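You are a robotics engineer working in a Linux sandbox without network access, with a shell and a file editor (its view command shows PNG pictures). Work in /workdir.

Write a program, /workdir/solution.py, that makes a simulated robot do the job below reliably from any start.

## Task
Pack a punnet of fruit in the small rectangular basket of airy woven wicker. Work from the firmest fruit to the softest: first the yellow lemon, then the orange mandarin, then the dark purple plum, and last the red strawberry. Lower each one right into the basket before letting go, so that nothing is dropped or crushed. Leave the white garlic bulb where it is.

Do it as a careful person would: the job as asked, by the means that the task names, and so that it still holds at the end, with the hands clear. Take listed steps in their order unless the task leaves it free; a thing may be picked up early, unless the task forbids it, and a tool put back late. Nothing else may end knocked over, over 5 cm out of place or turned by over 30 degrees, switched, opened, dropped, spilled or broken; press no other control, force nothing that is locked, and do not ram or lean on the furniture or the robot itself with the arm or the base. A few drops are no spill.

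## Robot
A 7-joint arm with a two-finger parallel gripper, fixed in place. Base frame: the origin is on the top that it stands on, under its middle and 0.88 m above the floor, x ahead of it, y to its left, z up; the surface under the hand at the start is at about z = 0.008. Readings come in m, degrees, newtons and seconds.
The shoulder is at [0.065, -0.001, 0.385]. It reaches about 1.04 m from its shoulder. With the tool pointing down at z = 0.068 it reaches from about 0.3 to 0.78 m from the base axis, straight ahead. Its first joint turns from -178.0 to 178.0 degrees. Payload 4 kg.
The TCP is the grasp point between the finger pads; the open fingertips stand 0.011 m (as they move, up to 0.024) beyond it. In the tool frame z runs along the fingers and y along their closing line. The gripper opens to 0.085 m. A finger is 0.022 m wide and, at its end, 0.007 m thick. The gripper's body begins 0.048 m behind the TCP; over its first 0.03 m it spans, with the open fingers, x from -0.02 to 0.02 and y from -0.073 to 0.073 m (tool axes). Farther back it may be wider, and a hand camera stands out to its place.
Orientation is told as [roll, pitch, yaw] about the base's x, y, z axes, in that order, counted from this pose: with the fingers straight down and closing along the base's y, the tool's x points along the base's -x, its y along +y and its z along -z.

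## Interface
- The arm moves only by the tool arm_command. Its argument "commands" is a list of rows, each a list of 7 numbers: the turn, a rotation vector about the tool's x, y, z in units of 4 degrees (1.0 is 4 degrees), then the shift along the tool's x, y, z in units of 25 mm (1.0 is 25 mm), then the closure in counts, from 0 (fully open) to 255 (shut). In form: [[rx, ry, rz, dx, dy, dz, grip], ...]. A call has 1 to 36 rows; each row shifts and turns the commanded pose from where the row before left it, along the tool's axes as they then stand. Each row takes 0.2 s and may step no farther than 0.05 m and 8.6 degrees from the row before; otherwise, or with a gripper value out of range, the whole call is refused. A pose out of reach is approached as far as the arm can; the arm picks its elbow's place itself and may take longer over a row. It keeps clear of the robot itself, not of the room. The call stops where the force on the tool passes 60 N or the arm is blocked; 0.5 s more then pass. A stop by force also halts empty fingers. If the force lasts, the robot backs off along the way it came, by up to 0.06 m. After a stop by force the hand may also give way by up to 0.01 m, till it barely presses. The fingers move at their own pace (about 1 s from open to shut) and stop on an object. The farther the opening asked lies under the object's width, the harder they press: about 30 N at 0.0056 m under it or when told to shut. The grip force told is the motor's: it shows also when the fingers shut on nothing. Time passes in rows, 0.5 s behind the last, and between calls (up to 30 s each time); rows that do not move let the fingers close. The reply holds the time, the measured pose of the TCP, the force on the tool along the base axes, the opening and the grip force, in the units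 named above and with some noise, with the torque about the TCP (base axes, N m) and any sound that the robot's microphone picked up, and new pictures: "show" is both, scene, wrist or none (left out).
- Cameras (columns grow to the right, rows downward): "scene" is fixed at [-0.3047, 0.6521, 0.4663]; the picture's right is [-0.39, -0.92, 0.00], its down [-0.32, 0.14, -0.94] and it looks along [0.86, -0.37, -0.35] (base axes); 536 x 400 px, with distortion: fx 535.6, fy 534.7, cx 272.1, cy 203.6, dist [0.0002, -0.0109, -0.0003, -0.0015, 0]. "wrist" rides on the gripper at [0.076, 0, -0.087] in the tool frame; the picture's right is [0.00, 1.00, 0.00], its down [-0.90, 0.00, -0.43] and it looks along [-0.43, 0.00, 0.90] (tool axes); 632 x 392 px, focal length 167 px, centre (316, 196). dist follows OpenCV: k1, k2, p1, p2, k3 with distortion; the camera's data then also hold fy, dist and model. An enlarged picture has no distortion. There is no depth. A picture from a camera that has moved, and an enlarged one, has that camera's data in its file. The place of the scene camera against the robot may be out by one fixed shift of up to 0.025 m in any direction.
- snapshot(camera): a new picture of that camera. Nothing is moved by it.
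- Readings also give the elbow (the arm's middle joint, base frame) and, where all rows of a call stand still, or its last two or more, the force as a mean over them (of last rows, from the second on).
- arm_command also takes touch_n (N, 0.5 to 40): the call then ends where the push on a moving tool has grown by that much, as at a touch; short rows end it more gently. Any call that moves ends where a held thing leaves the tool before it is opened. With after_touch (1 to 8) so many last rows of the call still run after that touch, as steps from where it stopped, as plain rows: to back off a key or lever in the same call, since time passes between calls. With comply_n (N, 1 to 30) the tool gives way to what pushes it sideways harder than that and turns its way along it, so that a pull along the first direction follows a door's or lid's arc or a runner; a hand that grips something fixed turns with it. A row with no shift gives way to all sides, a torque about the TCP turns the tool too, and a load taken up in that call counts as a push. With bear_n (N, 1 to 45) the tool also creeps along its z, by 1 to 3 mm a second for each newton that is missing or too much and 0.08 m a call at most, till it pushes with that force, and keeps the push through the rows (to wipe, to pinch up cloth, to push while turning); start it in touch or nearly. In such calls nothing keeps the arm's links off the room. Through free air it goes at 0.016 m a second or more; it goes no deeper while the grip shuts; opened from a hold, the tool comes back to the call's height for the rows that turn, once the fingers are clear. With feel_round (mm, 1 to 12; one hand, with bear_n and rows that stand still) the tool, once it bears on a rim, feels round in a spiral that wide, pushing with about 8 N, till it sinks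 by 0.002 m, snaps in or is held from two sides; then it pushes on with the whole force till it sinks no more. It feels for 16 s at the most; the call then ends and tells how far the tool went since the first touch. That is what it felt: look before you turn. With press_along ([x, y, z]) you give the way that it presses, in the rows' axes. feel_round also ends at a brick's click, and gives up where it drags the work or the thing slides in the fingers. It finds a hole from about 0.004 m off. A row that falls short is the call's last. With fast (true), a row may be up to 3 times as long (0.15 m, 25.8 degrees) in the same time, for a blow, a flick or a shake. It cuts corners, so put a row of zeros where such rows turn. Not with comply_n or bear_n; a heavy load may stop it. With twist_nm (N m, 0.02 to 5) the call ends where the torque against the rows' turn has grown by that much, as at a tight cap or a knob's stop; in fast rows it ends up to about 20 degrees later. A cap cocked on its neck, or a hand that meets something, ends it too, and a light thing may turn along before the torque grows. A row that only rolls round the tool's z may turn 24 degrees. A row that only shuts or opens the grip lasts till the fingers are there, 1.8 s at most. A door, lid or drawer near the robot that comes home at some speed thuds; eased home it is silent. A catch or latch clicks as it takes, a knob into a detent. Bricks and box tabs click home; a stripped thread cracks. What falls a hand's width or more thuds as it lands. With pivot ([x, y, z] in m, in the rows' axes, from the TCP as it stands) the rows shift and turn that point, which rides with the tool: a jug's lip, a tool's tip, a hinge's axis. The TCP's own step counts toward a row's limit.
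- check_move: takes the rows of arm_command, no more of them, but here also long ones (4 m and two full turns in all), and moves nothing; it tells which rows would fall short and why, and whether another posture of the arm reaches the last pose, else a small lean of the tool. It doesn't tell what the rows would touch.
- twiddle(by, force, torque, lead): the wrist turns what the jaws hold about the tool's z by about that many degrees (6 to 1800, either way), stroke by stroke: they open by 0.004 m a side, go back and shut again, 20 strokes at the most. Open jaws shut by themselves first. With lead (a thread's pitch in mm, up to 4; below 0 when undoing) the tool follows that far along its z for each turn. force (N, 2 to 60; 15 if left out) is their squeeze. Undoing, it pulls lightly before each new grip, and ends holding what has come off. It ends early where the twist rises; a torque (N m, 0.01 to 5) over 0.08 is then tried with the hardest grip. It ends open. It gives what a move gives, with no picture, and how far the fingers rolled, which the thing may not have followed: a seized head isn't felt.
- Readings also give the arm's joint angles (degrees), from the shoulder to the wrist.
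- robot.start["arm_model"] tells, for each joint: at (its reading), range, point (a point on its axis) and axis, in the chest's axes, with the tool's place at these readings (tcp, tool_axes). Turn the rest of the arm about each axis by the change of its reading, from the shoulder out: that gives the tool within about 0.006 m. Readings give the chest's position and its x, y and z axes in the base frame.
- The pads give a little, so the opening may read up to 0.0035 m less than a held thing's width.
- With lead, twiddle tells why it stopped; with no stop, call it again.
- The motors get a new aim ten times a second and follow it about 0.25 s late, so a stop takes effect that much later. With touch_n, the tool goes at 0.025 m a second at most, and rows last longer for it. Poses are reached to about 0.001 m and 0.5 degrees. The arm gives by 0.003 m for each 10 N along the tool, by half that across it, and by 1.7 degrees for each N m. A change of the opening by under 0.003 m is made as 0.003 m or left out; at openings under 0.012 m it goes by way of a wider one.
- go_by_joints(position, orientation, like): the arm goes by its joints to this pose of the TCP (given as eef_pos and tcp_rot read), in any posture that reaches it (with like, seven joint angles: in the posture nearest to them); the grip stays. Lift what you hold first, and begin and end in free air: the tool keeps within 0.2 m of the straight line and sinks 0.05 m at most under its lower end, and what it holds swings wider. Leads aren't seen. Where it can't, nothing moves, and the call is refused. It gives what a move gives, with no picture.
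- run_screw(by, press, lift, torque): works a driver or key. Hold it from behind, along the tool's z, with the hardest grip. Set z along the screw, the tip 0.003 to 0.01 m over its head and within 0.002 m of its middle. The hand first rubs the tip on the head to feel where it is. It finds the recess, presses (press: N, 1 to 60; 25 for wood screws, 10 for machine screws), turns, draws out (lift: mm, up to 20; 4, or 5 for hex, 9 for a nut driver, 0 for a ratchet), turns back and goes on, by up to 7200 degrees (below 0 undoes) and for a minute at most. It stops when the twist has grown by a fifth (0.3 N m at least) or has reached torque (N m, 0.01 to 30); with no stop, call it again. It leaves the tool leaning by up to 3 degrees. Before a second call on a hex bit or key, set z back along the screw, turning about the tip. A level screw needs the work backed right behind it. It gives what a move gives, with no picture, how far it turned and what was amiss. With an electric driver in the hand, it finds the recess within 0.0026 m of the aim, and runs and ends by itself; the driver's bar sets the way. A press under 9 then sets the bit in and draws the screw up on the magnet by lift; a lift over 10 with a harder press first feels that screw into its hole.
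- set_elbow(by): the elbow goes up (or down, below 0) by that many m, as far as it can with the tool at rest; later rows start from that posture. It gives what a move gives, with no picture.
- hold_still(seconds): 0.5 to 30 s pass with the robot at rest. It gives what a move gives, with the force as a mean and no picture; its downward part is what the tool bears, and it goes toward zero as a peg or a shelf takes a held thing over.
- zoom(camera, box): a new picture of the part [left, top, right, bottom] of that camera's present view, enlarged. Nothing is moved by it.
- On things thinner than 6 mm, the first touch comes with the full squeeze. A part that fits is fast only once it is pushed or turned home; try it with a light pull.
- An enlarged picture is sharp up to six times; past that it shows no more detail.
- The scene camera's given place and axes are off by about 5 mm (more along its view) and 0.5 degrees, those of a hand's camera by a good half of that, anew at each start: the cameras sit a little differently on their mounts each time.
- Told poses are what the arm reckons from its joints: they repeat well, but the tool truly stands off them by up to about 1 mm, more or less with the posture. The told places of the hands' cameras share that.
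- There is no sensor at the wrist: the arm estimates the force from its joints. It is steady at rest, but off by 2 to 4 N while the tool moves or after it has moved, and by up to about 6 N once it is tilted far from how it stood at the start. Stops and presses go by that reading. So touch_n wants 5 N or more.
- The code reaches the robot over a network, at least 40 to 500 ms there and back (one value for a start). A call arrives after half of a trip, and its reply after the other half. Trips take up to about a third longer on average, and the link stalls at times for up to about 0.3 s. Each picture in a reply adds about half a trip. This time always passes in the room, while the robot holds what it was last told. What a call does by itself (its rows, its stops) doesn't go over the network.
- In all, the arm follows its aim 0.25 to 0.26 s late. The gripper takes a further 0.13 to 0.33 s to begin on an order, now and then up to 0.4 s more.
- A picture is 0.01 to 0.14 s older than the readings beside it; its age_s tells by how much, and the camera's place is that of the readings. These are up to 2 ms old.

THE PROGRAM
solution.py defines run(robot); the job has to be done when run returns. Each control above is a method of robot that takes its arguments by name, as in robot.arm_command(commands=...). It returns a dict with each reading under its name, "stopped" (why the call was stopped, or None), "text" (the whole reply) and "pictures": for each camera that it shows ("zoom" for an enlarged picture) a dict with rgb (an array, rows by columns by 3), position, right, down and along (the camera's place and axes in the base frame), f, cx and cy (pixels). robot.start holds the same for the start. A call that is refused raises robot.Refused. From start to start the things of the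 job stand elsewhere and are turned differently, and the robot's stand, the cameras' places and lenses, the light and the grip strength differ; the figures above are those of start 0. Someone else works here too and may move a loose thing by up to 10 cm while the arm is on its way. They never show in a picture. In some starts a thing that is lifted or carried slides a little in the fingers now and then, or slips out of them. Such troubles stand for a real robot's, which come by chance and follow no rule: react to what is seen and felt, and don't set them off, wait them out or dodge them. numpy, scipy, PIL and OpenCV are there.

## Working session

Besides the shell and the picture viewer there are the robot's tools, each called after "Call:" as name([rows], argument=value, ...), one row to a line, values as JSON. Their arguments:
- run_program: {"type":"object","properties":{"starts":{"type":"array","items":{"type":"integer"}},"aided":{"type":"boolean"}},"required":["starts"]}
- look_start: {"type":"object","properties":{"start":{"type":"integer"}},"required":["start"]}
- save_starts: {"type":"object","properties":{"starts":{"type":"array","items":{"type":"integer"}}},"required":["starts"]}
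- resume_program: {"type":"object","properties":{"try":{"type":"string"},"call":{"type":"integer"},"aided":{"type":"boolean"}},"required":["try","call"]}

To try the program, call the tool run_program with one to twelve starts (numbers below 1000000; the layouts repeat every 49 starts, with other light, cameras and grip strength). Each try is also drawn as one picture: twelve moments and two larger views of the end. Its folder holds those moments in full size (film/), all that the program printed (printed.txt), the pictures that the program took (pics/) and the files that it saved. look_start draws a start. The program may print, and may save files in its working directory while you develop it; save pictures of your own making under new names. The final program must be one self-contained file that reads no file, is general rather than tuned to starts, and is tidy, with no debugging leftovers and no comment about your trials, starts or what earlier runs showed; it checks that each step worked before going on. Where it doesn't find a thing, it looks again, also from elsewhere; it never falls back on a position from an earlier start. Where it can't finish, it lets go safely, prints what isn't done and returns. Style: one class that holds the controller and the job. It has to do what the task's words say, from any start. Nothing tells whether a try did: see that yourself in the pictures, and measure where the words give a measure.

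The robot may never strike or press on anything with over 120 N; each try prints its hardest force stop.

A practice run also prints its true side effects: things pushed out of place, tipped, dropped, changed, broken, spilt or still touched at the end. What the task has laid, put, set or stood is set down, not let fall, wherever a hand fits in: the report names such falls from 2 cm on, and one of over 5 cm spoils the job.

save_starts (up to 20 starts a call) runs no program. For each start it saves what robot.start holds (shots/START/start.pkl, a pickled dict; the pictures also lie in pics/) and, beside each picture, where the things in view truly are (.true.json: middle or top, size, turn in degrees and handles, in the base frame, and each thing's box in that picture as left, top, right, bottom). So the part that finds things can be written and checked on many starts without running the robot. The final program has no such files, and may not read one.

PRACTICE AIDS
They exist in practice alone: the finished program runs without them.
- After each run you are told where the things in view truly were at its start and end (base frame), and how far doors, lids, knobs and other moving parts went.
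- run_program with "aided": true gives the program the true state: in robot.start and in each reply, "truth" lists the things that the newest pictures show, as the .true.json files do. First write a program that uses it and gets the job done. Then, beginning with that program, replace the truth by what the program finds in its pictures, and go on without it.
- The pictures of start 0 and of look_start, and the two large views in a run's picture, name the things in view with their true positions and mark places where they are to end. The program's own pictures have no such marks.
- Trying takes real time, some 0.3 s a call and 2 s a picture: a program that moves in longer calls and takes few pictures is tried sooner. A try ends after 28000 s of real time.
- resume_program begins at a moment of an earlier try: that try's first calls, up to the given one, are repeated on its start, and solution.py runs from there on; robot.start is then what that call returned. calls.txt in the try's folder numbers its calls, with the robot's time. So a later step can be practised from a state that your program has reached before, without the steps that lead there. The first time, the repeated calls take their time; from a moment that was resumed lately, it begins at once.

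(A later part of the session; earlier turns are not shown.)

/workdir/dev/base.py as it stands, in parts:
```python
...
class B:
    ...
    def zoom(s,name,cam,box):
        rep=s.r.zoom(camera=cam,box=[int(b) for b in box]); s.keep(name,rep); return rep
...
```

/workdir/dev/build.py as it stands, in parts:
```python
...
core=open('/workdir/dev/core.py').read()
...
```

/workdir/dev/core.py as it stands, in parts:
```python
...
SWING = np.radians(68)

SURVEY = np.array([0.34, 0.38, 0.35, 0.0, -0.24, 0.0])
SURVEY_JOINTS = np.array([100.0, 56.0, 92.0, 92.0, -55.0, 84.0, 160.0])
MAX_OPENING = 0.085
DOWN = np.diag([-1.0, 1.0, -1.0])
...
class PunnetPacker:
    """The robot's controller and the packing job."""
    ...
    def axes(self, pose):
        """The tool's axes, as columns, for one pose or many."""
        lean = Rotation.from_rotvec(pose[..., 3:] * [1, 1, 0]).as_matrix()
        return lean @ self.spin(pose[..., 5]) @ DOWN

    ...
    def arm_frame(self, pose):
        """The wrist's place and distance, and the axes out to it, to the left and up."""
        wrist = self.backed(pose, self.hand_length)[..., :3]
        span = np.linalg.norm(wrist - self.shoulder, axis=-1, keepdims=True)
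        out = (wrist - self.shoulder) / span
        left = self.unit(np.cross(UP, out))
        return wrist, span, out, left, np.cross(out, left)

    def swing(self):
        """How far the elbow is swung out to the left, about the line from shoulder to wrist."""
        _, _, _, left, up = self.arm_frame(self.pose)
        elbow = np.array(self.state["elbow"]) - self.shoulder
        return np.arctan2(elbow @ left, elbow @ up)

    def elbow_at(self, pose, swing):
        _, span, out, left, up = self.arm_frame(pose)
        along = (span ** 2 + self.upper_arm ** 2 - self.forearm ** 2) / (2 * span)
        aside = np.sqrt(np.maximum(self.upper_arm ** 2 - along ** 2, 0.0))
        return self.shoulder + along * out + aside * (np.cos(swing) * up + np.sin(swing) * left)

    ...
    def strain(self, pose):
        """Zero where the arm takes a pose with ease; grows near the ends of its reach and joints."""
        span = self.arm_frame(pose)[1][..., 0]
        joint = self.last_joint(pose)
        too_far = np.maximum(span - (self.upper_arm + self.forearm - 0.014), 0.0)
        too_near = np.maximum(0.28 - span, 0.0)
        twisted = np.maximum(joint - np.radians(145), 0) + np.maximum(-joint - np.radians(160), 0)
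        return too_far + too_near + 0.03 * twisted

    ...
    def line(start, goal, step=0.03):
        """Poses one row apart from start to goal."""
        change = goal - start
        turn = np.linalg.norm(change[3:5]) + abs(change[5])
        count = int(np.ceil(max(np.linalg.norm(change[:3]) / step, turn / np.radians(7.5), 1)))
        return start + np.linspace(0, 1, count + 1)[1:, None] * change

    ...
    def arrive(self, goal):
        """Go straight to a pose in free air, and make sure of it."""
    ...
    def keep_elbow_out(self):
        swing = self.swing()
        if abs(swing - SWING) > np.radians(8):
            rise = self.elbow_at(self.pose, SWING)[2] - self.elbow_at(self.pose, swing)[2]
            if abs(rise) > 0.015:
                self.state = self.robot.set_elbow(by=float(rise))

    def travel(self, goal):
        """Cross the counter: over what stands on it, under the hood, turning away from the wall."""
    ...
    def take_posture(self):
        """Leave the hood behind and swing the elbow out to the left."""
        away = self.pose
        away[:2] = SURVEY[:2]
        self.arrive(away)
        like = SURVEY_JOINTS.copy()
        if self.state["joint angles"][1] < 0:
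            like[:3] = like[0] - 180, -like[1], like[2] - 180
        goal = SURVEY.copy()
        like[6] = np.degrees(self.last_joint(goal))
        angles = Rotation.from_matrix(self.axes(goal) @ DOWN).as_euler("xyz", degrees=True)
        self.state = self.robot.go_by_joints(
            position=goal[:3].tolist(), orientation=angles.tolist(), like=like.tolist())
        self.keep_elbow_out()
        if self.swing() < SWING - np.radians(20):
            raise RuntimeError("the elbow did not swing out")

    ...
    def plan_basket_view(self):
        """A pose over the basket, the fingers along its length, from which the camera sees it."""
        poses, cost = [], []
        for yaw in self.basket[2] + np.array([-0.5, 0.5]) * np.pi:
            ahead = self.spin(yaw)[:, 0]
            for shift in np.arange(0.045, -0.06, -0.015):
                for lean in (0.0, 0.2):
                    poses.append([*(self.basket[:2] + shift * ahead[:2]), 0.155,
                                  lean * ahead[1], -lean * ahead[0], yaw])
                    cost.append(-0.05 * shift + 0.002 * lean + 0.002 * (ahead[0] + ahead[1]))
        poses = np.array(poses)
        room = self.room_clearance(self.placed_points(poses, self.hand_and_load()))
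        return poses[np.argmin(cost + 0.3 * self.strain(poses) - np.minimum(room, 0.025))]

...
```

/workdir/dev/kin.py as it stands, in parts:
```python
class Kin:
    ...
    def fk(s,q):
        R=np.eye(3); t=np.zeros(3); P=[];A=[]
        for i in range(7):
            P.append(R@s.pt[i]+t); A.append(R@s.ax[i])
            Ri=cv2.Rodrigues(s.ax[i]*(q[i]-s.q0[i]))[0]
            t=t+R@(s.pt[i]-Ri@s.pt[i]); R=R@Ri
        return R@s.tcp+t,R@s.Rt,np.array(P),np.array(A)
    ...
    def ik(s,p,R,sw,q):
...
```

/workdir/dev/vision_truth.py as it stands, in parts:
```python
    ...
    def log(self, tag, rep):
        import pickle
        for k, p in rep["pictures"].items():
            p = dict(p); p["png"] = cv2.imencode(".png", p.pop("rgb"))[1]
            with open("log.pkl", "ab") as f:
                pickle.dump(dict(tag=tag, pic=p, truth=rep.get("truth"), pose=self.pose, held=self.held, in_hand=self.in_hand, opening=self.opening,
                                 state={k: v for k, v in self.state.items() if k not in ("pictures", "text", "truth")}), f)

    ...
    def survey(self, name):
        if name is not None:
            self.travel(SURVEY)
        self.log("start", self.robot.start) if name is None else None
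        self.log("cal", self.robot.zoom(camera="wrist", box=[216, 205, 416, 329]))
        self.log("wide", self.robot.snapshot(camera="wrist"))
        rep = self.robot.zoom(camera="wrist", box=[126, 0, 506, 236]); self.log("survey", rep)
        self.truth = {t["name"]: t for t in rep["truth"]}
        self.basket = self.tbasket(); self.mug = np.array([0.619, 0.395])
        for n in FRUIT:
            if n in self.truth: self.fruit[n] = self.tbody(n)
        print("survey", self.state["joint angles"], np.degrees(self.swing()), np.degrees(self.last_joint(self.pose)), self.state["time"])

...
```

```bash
        print("   basket", self.basket.round(3), "j7", self.state["joint angles"][6], round(np.degrees(self.last_joint(self.pose))), "swing", round(np.degrees(self.swing())),
              {n: ((self.in_basket_frame(self.fruit[n].centre) * 1000).round().tolist(), self.truth.get(n, {}).get("tilt")) for n in self.packed}, self.state["time"])
        return np.linalg.norm(old[:2] - self.basket[:2])

    def hand_picture(self, tag):
        self.picture(self.cube(self.held_body().centre, FRUIT[self.held].radii.max() + 0.008), tag + ":" + self.held)

    def sees_in_hand(self):
        self.hand_picture("slack")
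        return self.held in self.truth and np.linalg.norm(self.tbody(self.held).centre - self.held_body().centre) < 0.015

    def note_hold(self):
        self.hand_picture("hold0")
        print(self.held, "held", self.state["grip_width"], self.state["grasp_force"], "lean", np.degrees(self.pose[3:]).round(), "j7", self.state["joint angles"][6], self.state["time"])

    def check_hold(self):
        self.hand_picture("hold")
        new = self.axes(self.pose).T @ (self.tbody(self.held).centre - self.pose[:3])
        slid = np.linalg.norm(new - self.in_hand.centre)
        if slid > 0.002: print("   slid", ((new - self.in_hand.centre) * 1000).round(1), self.state["grasp_force"], self.truth[self.held]["tilt"])
        self.in_hand = Body(new, self.in_hand.axes)
        return slid
EOF
cat > dev/build.py <<'EOF'
import sys
core=open('/workdir/dev/core.py').read()
s=core.replace('#VISION#\n',open(sys.argv[1]).read())
for extra in sys.argv[2:]: s+='\n\n'+open(extra).read()
open('/workdir/solution.py','w').write(s)
EOF
python3 dev/build.py dev/vision_truth.py; cat > /tmp/t.py <<'EOF'
import sys,pickle,json,time; sys.path.insert(0,'/workdir')
from solution import *
class R: pass
np.set_printoptions(suppress=True,precision=3,linewidth=160)
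for i in (0,1,3,5,10):
    r=R(); r.start=pickle.load(open(f'/workdir/shots/{i}/start.pkl','rb')); P=PunnetPacker(r)
    print(i,'j7',r.start['joint angles'][6],np.degrees(P.last_joint(P.pose,P.swing())),np.degrees(P.swing()),'survey j7',np.degrees(P.last_joint(SURVEY)))
    P.truth={t['name']:t for c in ('scene','wrist') for t in json.load(open(f'/workdir/shots/{i}/pics/000_{c}.true.json'))['things']}
    P.basket=P.tbasket(); P.mug=np.array([.619,.395]); P.fruit={n:P.tbody(n) for n in FRUIT}
    def setpose(p):
        P.state=dict(P.state,eef_pos=p[:3],tcp_rot=Rotation.from_matrix(P.axes(p)@DOWN).as_euler('xyz',degrees=True)); P.state['joint angles']=[0]*6+[np.degrees(P.last_joint(p))]
    setpose(SURVEY)
    for n in FRUIT:
        t=time.time(); g,o=P.plan_grasp(n); t1=time.time()-t; setpose(g); b=P.fruit.pop(n); A=P.axes(g)
        P.held=n; P.in_hand=Body(A.T@(b.centre-g[:3]),A.T@b.axes); P.state['grip_width']=2*FRUIT[n].radii[1]-.002; P.opening=P.state['grip_width']
        v=P.plan_basket_view(); setpose(v)
        ahead=P.spin(P.basket[2])[0]; P.slot_signs=(1 if ahead[0]<0 else -1,1 if ahead[1]>0 else -1)
        t=time.time(); p,c=P.plan_release(); setpose(p); P.fruit[n]=P.held_body(); P.held=None
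        print('  ',n,'grasp',np.degrees(g[3:]).round(),round(o,3),round(np.degrees(P.last_joint(g))),'view',v[:2],np.degrees(v[3:]).round(),'rel',(1000*P.in_basket_frame(P.fruit[n].centre)).round(),np.degrees(p[3:]).round(),'j7',round(np.degrees(P.last_joint(p))),'clear',round(c*1000,1),'tilt',round(np.degrees(np.arccos(P.fruit[n].axes[2,2]))),round(t1,1),round(time.time()-t,1))
EOF
python3 /tmp/t.py
```

```text
/dev/vda        252G  1.5G   80G   2% /
0 j7 104.5 103.10344529462716 0.3441584936252776 survey j7 167.82459348249256
   lemon grasp [  0.  -0. 311.] 0.072 114 view [0.583 0.132] [ -0.  -0. -67.] rel [-70.   0.  32.] [  2. -13. -71.] j7 145 clear 6.5 tilt 14 0.1 0.1
   mandarin grasp [  5.  -3. 239.] 0.076 16 view [0.583 0.132] [ -0.  -0. -67.] rel [ 64. -14.  28.] [ -5.  13. -65.] j7 141 clear 8.3 tilt 15 0.2 0.1
   plum grasp [  0.  -0. -15.] 0.065 137 view [0.583 0.132] [ -0.  -0. -67.] rel [ 5. 20. 30.] [-13.  -5. -57.] j7 145 clear 6.0 tilt 14 0.1 0.2
   strawberry grasp [  0.  -0. -47.] 0.043 144 view [0.583 0.132] [ -0.  -0. -67.] rel [ -4. -23.  18.] [  0.  -3. -68.] j7 145 clear 7.0 tilt 3 0.1 0.2
1 j7 -146.3 -147.38193015665743 45.86761654238964 survey j7 168.96706781218873
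   lemon grasp [  0.  -0. 183.] 0.072 -7 view [0.647 0.12 ] [  0. -11.   0.] rel [71.  0. 32.] [-17.  -4.  -1.] j7 -160 clear 5.9 tilt 17 0.0 0.1
   mandarin grasp [ 0. -0. 69.] 0.076 -156 view [0.647 0.12 ] [  0. -11.   0.] rel [-64. -14.  28.] [14.  0. -1.] j7 -148 clear 8.0 tilt 14 0.1 0.1
   plum grasp [ 0. -0. 19.] 0.065 -143 view [0.647 0.12 ] [  0. -11.   0.] rel [-5. 20. 30.] [ -2. -18. -15.] j7 -154 clear 7.4 tilt 19 0.1 0.2
   strawberry grasp [ 13.  -8. 235.] 0.041 12 view [0.647 0.12 ] [  0. -11.   0.] rel [  4. -25.  18.] [-3.  1. -0.] j7 -154 clear 7.3 tilt 15 0.1 0.2
3 j7 -138.6 -139.46981344818886 49.71007380018986 survey j7 167.78259192218147
   lemon grasp [  0.  -0. -58.] 0.072 111 view [0.507 0.131] [  -0.    0. -118.] rel [71. -0. 32.] [  -8.  -15. -118.] j7 101 clear 6.5 tilt 17 0.0 0.1
   mandarin grasp [ 19. -15. 232.] 0.076 15 view [0.507 0.131] [  -0.    0. -118.] rel [-64. -14.  29.] [   7.   12. -115.] j7 105 clear 8.9 tilt 26 0.1 0.1
   plum grasp [  0.  -0. -65.] 0.062 103 view [0.507 0.131] [  -0.    0. -118.] rel [-5. 20. 30.] [   5.   -4. -130.] j7 91 clear 7.5 tilt 6 0.1 0.2
   strawberry grasp [  0.  -0. -90.] 0.042 91 view [0.507 0.131] [  -0.    0. -118.] rel [  4. -25.  18.] [  -1.   -3. -119.] j7 103 clear 6.5 tilt 3 0.1 0.2
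5 j7 145.8 144.44315683256318 -18.139384825240665 survey j7 167.92061598693542
   lemon grasp [   0.   -0. -127.] 0.072 13 view [0.486 0.151] [ -0.  -0. -87.] rel [71. -0. 32.] [  1. -17. -87.] j7 137 clear 6.6 tilt 17 0.0 0.1
   mandarin grasp [  0.  -0. -47.] 0.076 137 view [0.486 0.151] [ -0.  -0. -87.] rel [-64.  14.  28.] [ -1.  14. -87.] j7 122 clear 8.1 tilt 14 0.1 0.1
   plum grasp [  0.  -0. -57.] 0.062 119 view [0.486 0.151] [ -0.  -0. -87.] rel [ -5. -20.  30.] [ -7.  -1. -73.] j7 137 clear 7.4 tilt 7 0.2 0.2
   strawberry grasp [ 17. -12. 237.] 0.04 22 view [0.486 0.151] [ -0.  -0. -87.] rel [ 4. 26. 18.] [  2.  -3. -87.] j7 129 clear 6.9 tilt 19 0.1 0.2
10 j7 140.7 139.2289930193032 -16.012544238265722 survey j7 167.7504170226503
   lemon grasp [  0.  -0. 209.] 0.072 45 view [0.573 0.135] [  -0.    0. -117.] rel [71. -0. 32.] [  -8.  -15. -117.] j7 92 clear 6.5 tilt 17 0.1 0.1
   mandarin grasp [  0.  -0. -57.] 0.076 96 view [0.573 0.135] [  -0.    0. -117.] rel [-64. -14.  28.] [   6.   13. -117.] j7 92 clear 7.9 tilt 14 0.2 0.1
   plum grasp [  0.  -0. -87.] 0.064 91 view [0.573 0.135] [  -0.    0. -117.] rel [-5. 20. 30.] [   7.   -4. -131.] j7 83 clear 7.7 tilt 8 0.2 0.2
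   strawberry grasp [  0.  -0. -81.] 0.042 84 view [0.573 0.135] [  -0.    0. -117.] rel [  4. -25.  18.] [  -2.   -3. -117.] j7 95 clear 7.0 tilt 3 0.1 0.3
```

```bash
cd /workdir; python3 - <<'EOF'
s=open('dev/core.py').read()
s=s.replace('''SURVEY = np.array([0.34, 0.38, 0.35, 0.0, -0.24, 0.0])
SURVEY_JOINTS = np.array([100.0, 56.0, 92.0, 92.0, -55.0, 84.0, 160.0])
''','''STAGE = np.array([0.27, 0.43, 0.32, 0.0, 0.0, np.pi])
STAGE_JOINTS = np.array([108.0, 60.0, 96.0, 91.0, -58.0, 92.0, -23.0])
SURVEY = np.array([0.45, 0.37, 0.38, 0.0, 0.0, np.pi])
''')
a=s.index('        away = self.pose\n'); b=s.index('        self.keep_elbow_out()\n        if self.swing() <')
s=s[:a]+'''        away = self.pose
        away[:3] = STAGE[:3]
        self.arrive(away)
        like = STAGE_JOINTS.copy()
        if self.state["joint angles"][1] < 0:
            like[:3] = like[0] - 180, -like[1], like[2] - 180
        angles = Rotation.from_matrix(self.axes(STAGE) @ DOWN).as_euler("xyz", degrees=True)
        self.state = self.robot.go_by_joints(
            position=STAGE[:3].tolist(), orientation=angles.tolist(), like=like.tolist())
'''+s[b:]
s=s.replace('cost.append(-0.05 * shift + 0.002 * lean + 0.002 * (ahead[0] + ahead[1]))','cost.append(-0.05 * shift + 0.002 * lean - 0.003 * (ahead[0] + ahead[1]))')
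s=s.replace('np.arange(0.045, -0.06, -0.015)','np.arange(0.075, -0.06, -0.015)')
s=s.replace('np.maximum(joint - np.radians(145), 0)','np.maximum(joint - np.radians(150), 0)')
open('dev/core.py','w').write(s)
s=open('dev/vision_truth.py').read()
s=s.replace('''        if name is not None:
            self.travel(SURVEY)
''','''        if name is not None:
            self.travel(SURVEY)
        else:
            print("stage", self.state["joint angles"], self.state["time"])
            self.log("cal", self.robot.zoom(camera="wrist", box=[216, 205, 416, 329]))
            self.arrive(SURVEY)
''').replace('[126, 0, 506, 236]','[116, 0, 516, 248]')
open('dev/vision_truth.py','w').write(s)
EOF
python3 dev/build.py dev/vision_truth.py; cat > dev/hood.py <<'EOF'
import numpy as np,cv2
POLY=np.array([(0.74,0.168),(0.607,0.168),(0.44,0.085),(0.30,-0.17),(0.1,-0.59),(0.74,-0.59)],np.float32)
def hood_dist(P):
    out=[]
    for p in P:
        d=-cv2.pointPolygonTest(POLY,(float(p[0]),float(p[1])),True); h=0.567-p[2]
        out.append(np.hypot(d,h) if d>0 and h>0 else max(d,h))
    return np.array(out)
def arm_dist(S,E,W):
    t=np.linspace(0,1,12)[:,None]
    return hood_dist(np.vstack([S+t*(E-S),E+t*(W-E)])).min()
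EOF
cat > /tmp/t.py <<'EOF'
import sys,pickle,json,time; sys.path[:0]=['/workdir','/workdir/dev']
from solution import *
from hood import *
exec(open('/workdir/dev/kin.py').read())
class R: pass
np.set_printoptions(suppress=True,precision=3,linewidth=160)
for i in range(20):
    r=R(); r.start=pickle.load(open(f'/workdir/shots/{i}/start.pkl','rb')); P=PunnetPacker(r); K=Kin(r.start)
    sw=P.swing(); g=P.pose; g[:3]=STAGE[:3]
    d=[arm_dist(P.shoulder,P.elbow_at(p,sw),P.arm_frame(p)[0]) for p in np.vstack([P.pose,P.line(P.pose,g)])]
    q=K.q0
    for p in P.line(P.pose,g,0.06): q,e=K.ik(p[:3],P.axes(p),sw,q)
    like=STAGE_JOINTS.copy()
    if q[1]<0: like[:3]=like[0]-180,-like[1],like[2]-180
    q2,e=K.ik(STAGE[:3],P.axes(STAGE),SWING,np.radians(like))
    F=[K.fk(q+t*(q2-q)) for t in np.linspace(0,1,15)]
    print(i,'swing',round(np.degrees(sw)),'start',round(d[0],3),'min',round(min(d),3),'jump: hood',round(min(arm_dist(f[2][1],f[2][3],f[2][5]) for f in F),3),'dev',np.abs([f[0]-STAGE[:3] for f in F]).max(0),np.degrees(q2).round())
for sw in (50,58,68,78):
    out=[]
    for p in ([0.662,0.05,0.12,0,0,0],[0.662,0.12,0.155,0,0,0],[0.647,0.12,0.155,0,-.2,0],[0.64,0.0,0.155,0,0,0],[0.55,0.1,0.17,0,0,0],[0.45,0.1,0.17,0,0,0],[0.55,0.22,0.17,0,0,0],[0.66,0.12,0.12,.3,-.3,0],SURVEY):
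        p=np.array(p); out.append(arm_dist(P.shoulder,P.elbow_at(p,np.radians(sw)),P.arm_frame(p)[0]))
    print(sw,np.array(out))
EOF
python3 /tmp/t.py
```

```text
0 swing 0 start 0.317 min 0.293 jump: hood 0.293 dev [0.005 0.052 0.056] [107.  55.  92.  89. -55.  92. -17.]
1 swing 46 start 0.04 min 0.04 jump: hood 0.348 dev [0.002 0.004 0.003] [-77. -55. -90.  86. -55.  92. -17.]
2 swing -21 start 0.084 min 0.084 jump: hood 0.213 dev [0.014 0.09  0.092] [107.  55.  92.  89. -55.  92. -17.]
3 swing 50 start 0.042 min 0.042 jump: hood 0.341 dev [0.001 0.003 0.002] [107.  55.  92.  89. -55.  92. -17.]
4 swing -19 start 0.072 min 0.072 jump: hood 0.219 dev [0.013 0.088 0.09 ] [107.  55.  92.  89. -55.  92. -17.]
5 swing -18 start 0.056 min 0.056 jump: hood 0.222 dev [0.012 0.086 0.088] [107.  55.  92.  89. -55.  92. -17.]
6 swing -23 start 0.075 min 0.075 jump: hood 0.202 dev [0.017 0.095 0.096] [107.  55.  92.  89. -55.  92. -17.]
7 swing -23 start 0.048 min 0.048 jump: hood 0.204 dev [0.017 0.095 0.095] [107.  55.  92.  89. -55.  92. -17.]
8 swing -24 start 0.066 min 0.066 jump: hood 0.199 dev [0.018 0.097 0.097] [107.  55.  92.  89. -55.  92. -17.]
9 swing -5 start 0.204 min 0.204 jump: hood 0.278 dev [0.005 0.061 0.065] [107.  55.  92.  89. -55.  92. -17.]
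10 swing -16 start 0.083 min 0.083 jump: hood 0.231 dev [0.01  0.082 0.085] [107.  55.  92.  89. -55.  92. -17.]
11 swing -3 start 0.232 min 0.232 jump: hood 0.284 dev [0.005 0.059 0.062] [107.  55.  92.  89. -55.  92. -17.]
12 swing -2 start 0.299 min 0.288 jump: hood 0.287 dev [0.005 0.057 0.061] [107.  55.  92.  89. -55.  92. -17.]
13 swing -12 start 0.05 min 0.05 jump: hood 0.246 dev [0.007 0.075 0.078] [107.  55.  92.  89. -55.  92. -17.]
14 swing -7 start 0.176 min 0.176 jump: hood 0.269 dev [0.005 0.065 0.069] [107.  55.  92.  89. -55.  92. -17.]
15 swing -4 start 0.269 min 0.269 jump: hood 0.28 dev [0.005 0.06  0.064] [107.  55.  92.  89. -55.  92. -17.]
16 swing -18 start 0.052 min 0.052 jump: hood 0.224 dev [0.011 0.085 0.087] [107.  55.  92.  89. -55.  92. -17.]
17 swing -2 start 0.29 min 0.289 jump: hood 0.288 dev [0.005 0.056 0.06 ] [107.  55.  92.  89. -55.  92. -17.]
18 swing -20 start 0.059 min 0.059 jump: hood 0.213 dev [0.014 0.09  0.092] [107.  55.  92.  89. -55.  92. -17.]
19 swing -16 start 0.083 min 0.083 jump: hood 0.231 dev [0.01  0.082 0.085] [107.  55.  92.  89. -55.  92. -17.]
50 [0.068 0.067 0.08  0.032 0.06  0.08  0.113 0.083 0.251]
58 [0.085 0.078 0.088 0.05  0.07  0.083 0.113 0.103 0.251]
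68 [0.106 0.09  0.098 0.072 0.078 0.088 0.113 0.126 0.251]
78 [0.125 0.1   0.106 0.095 0.086 0.088 0.113 0.147 0.251]
```

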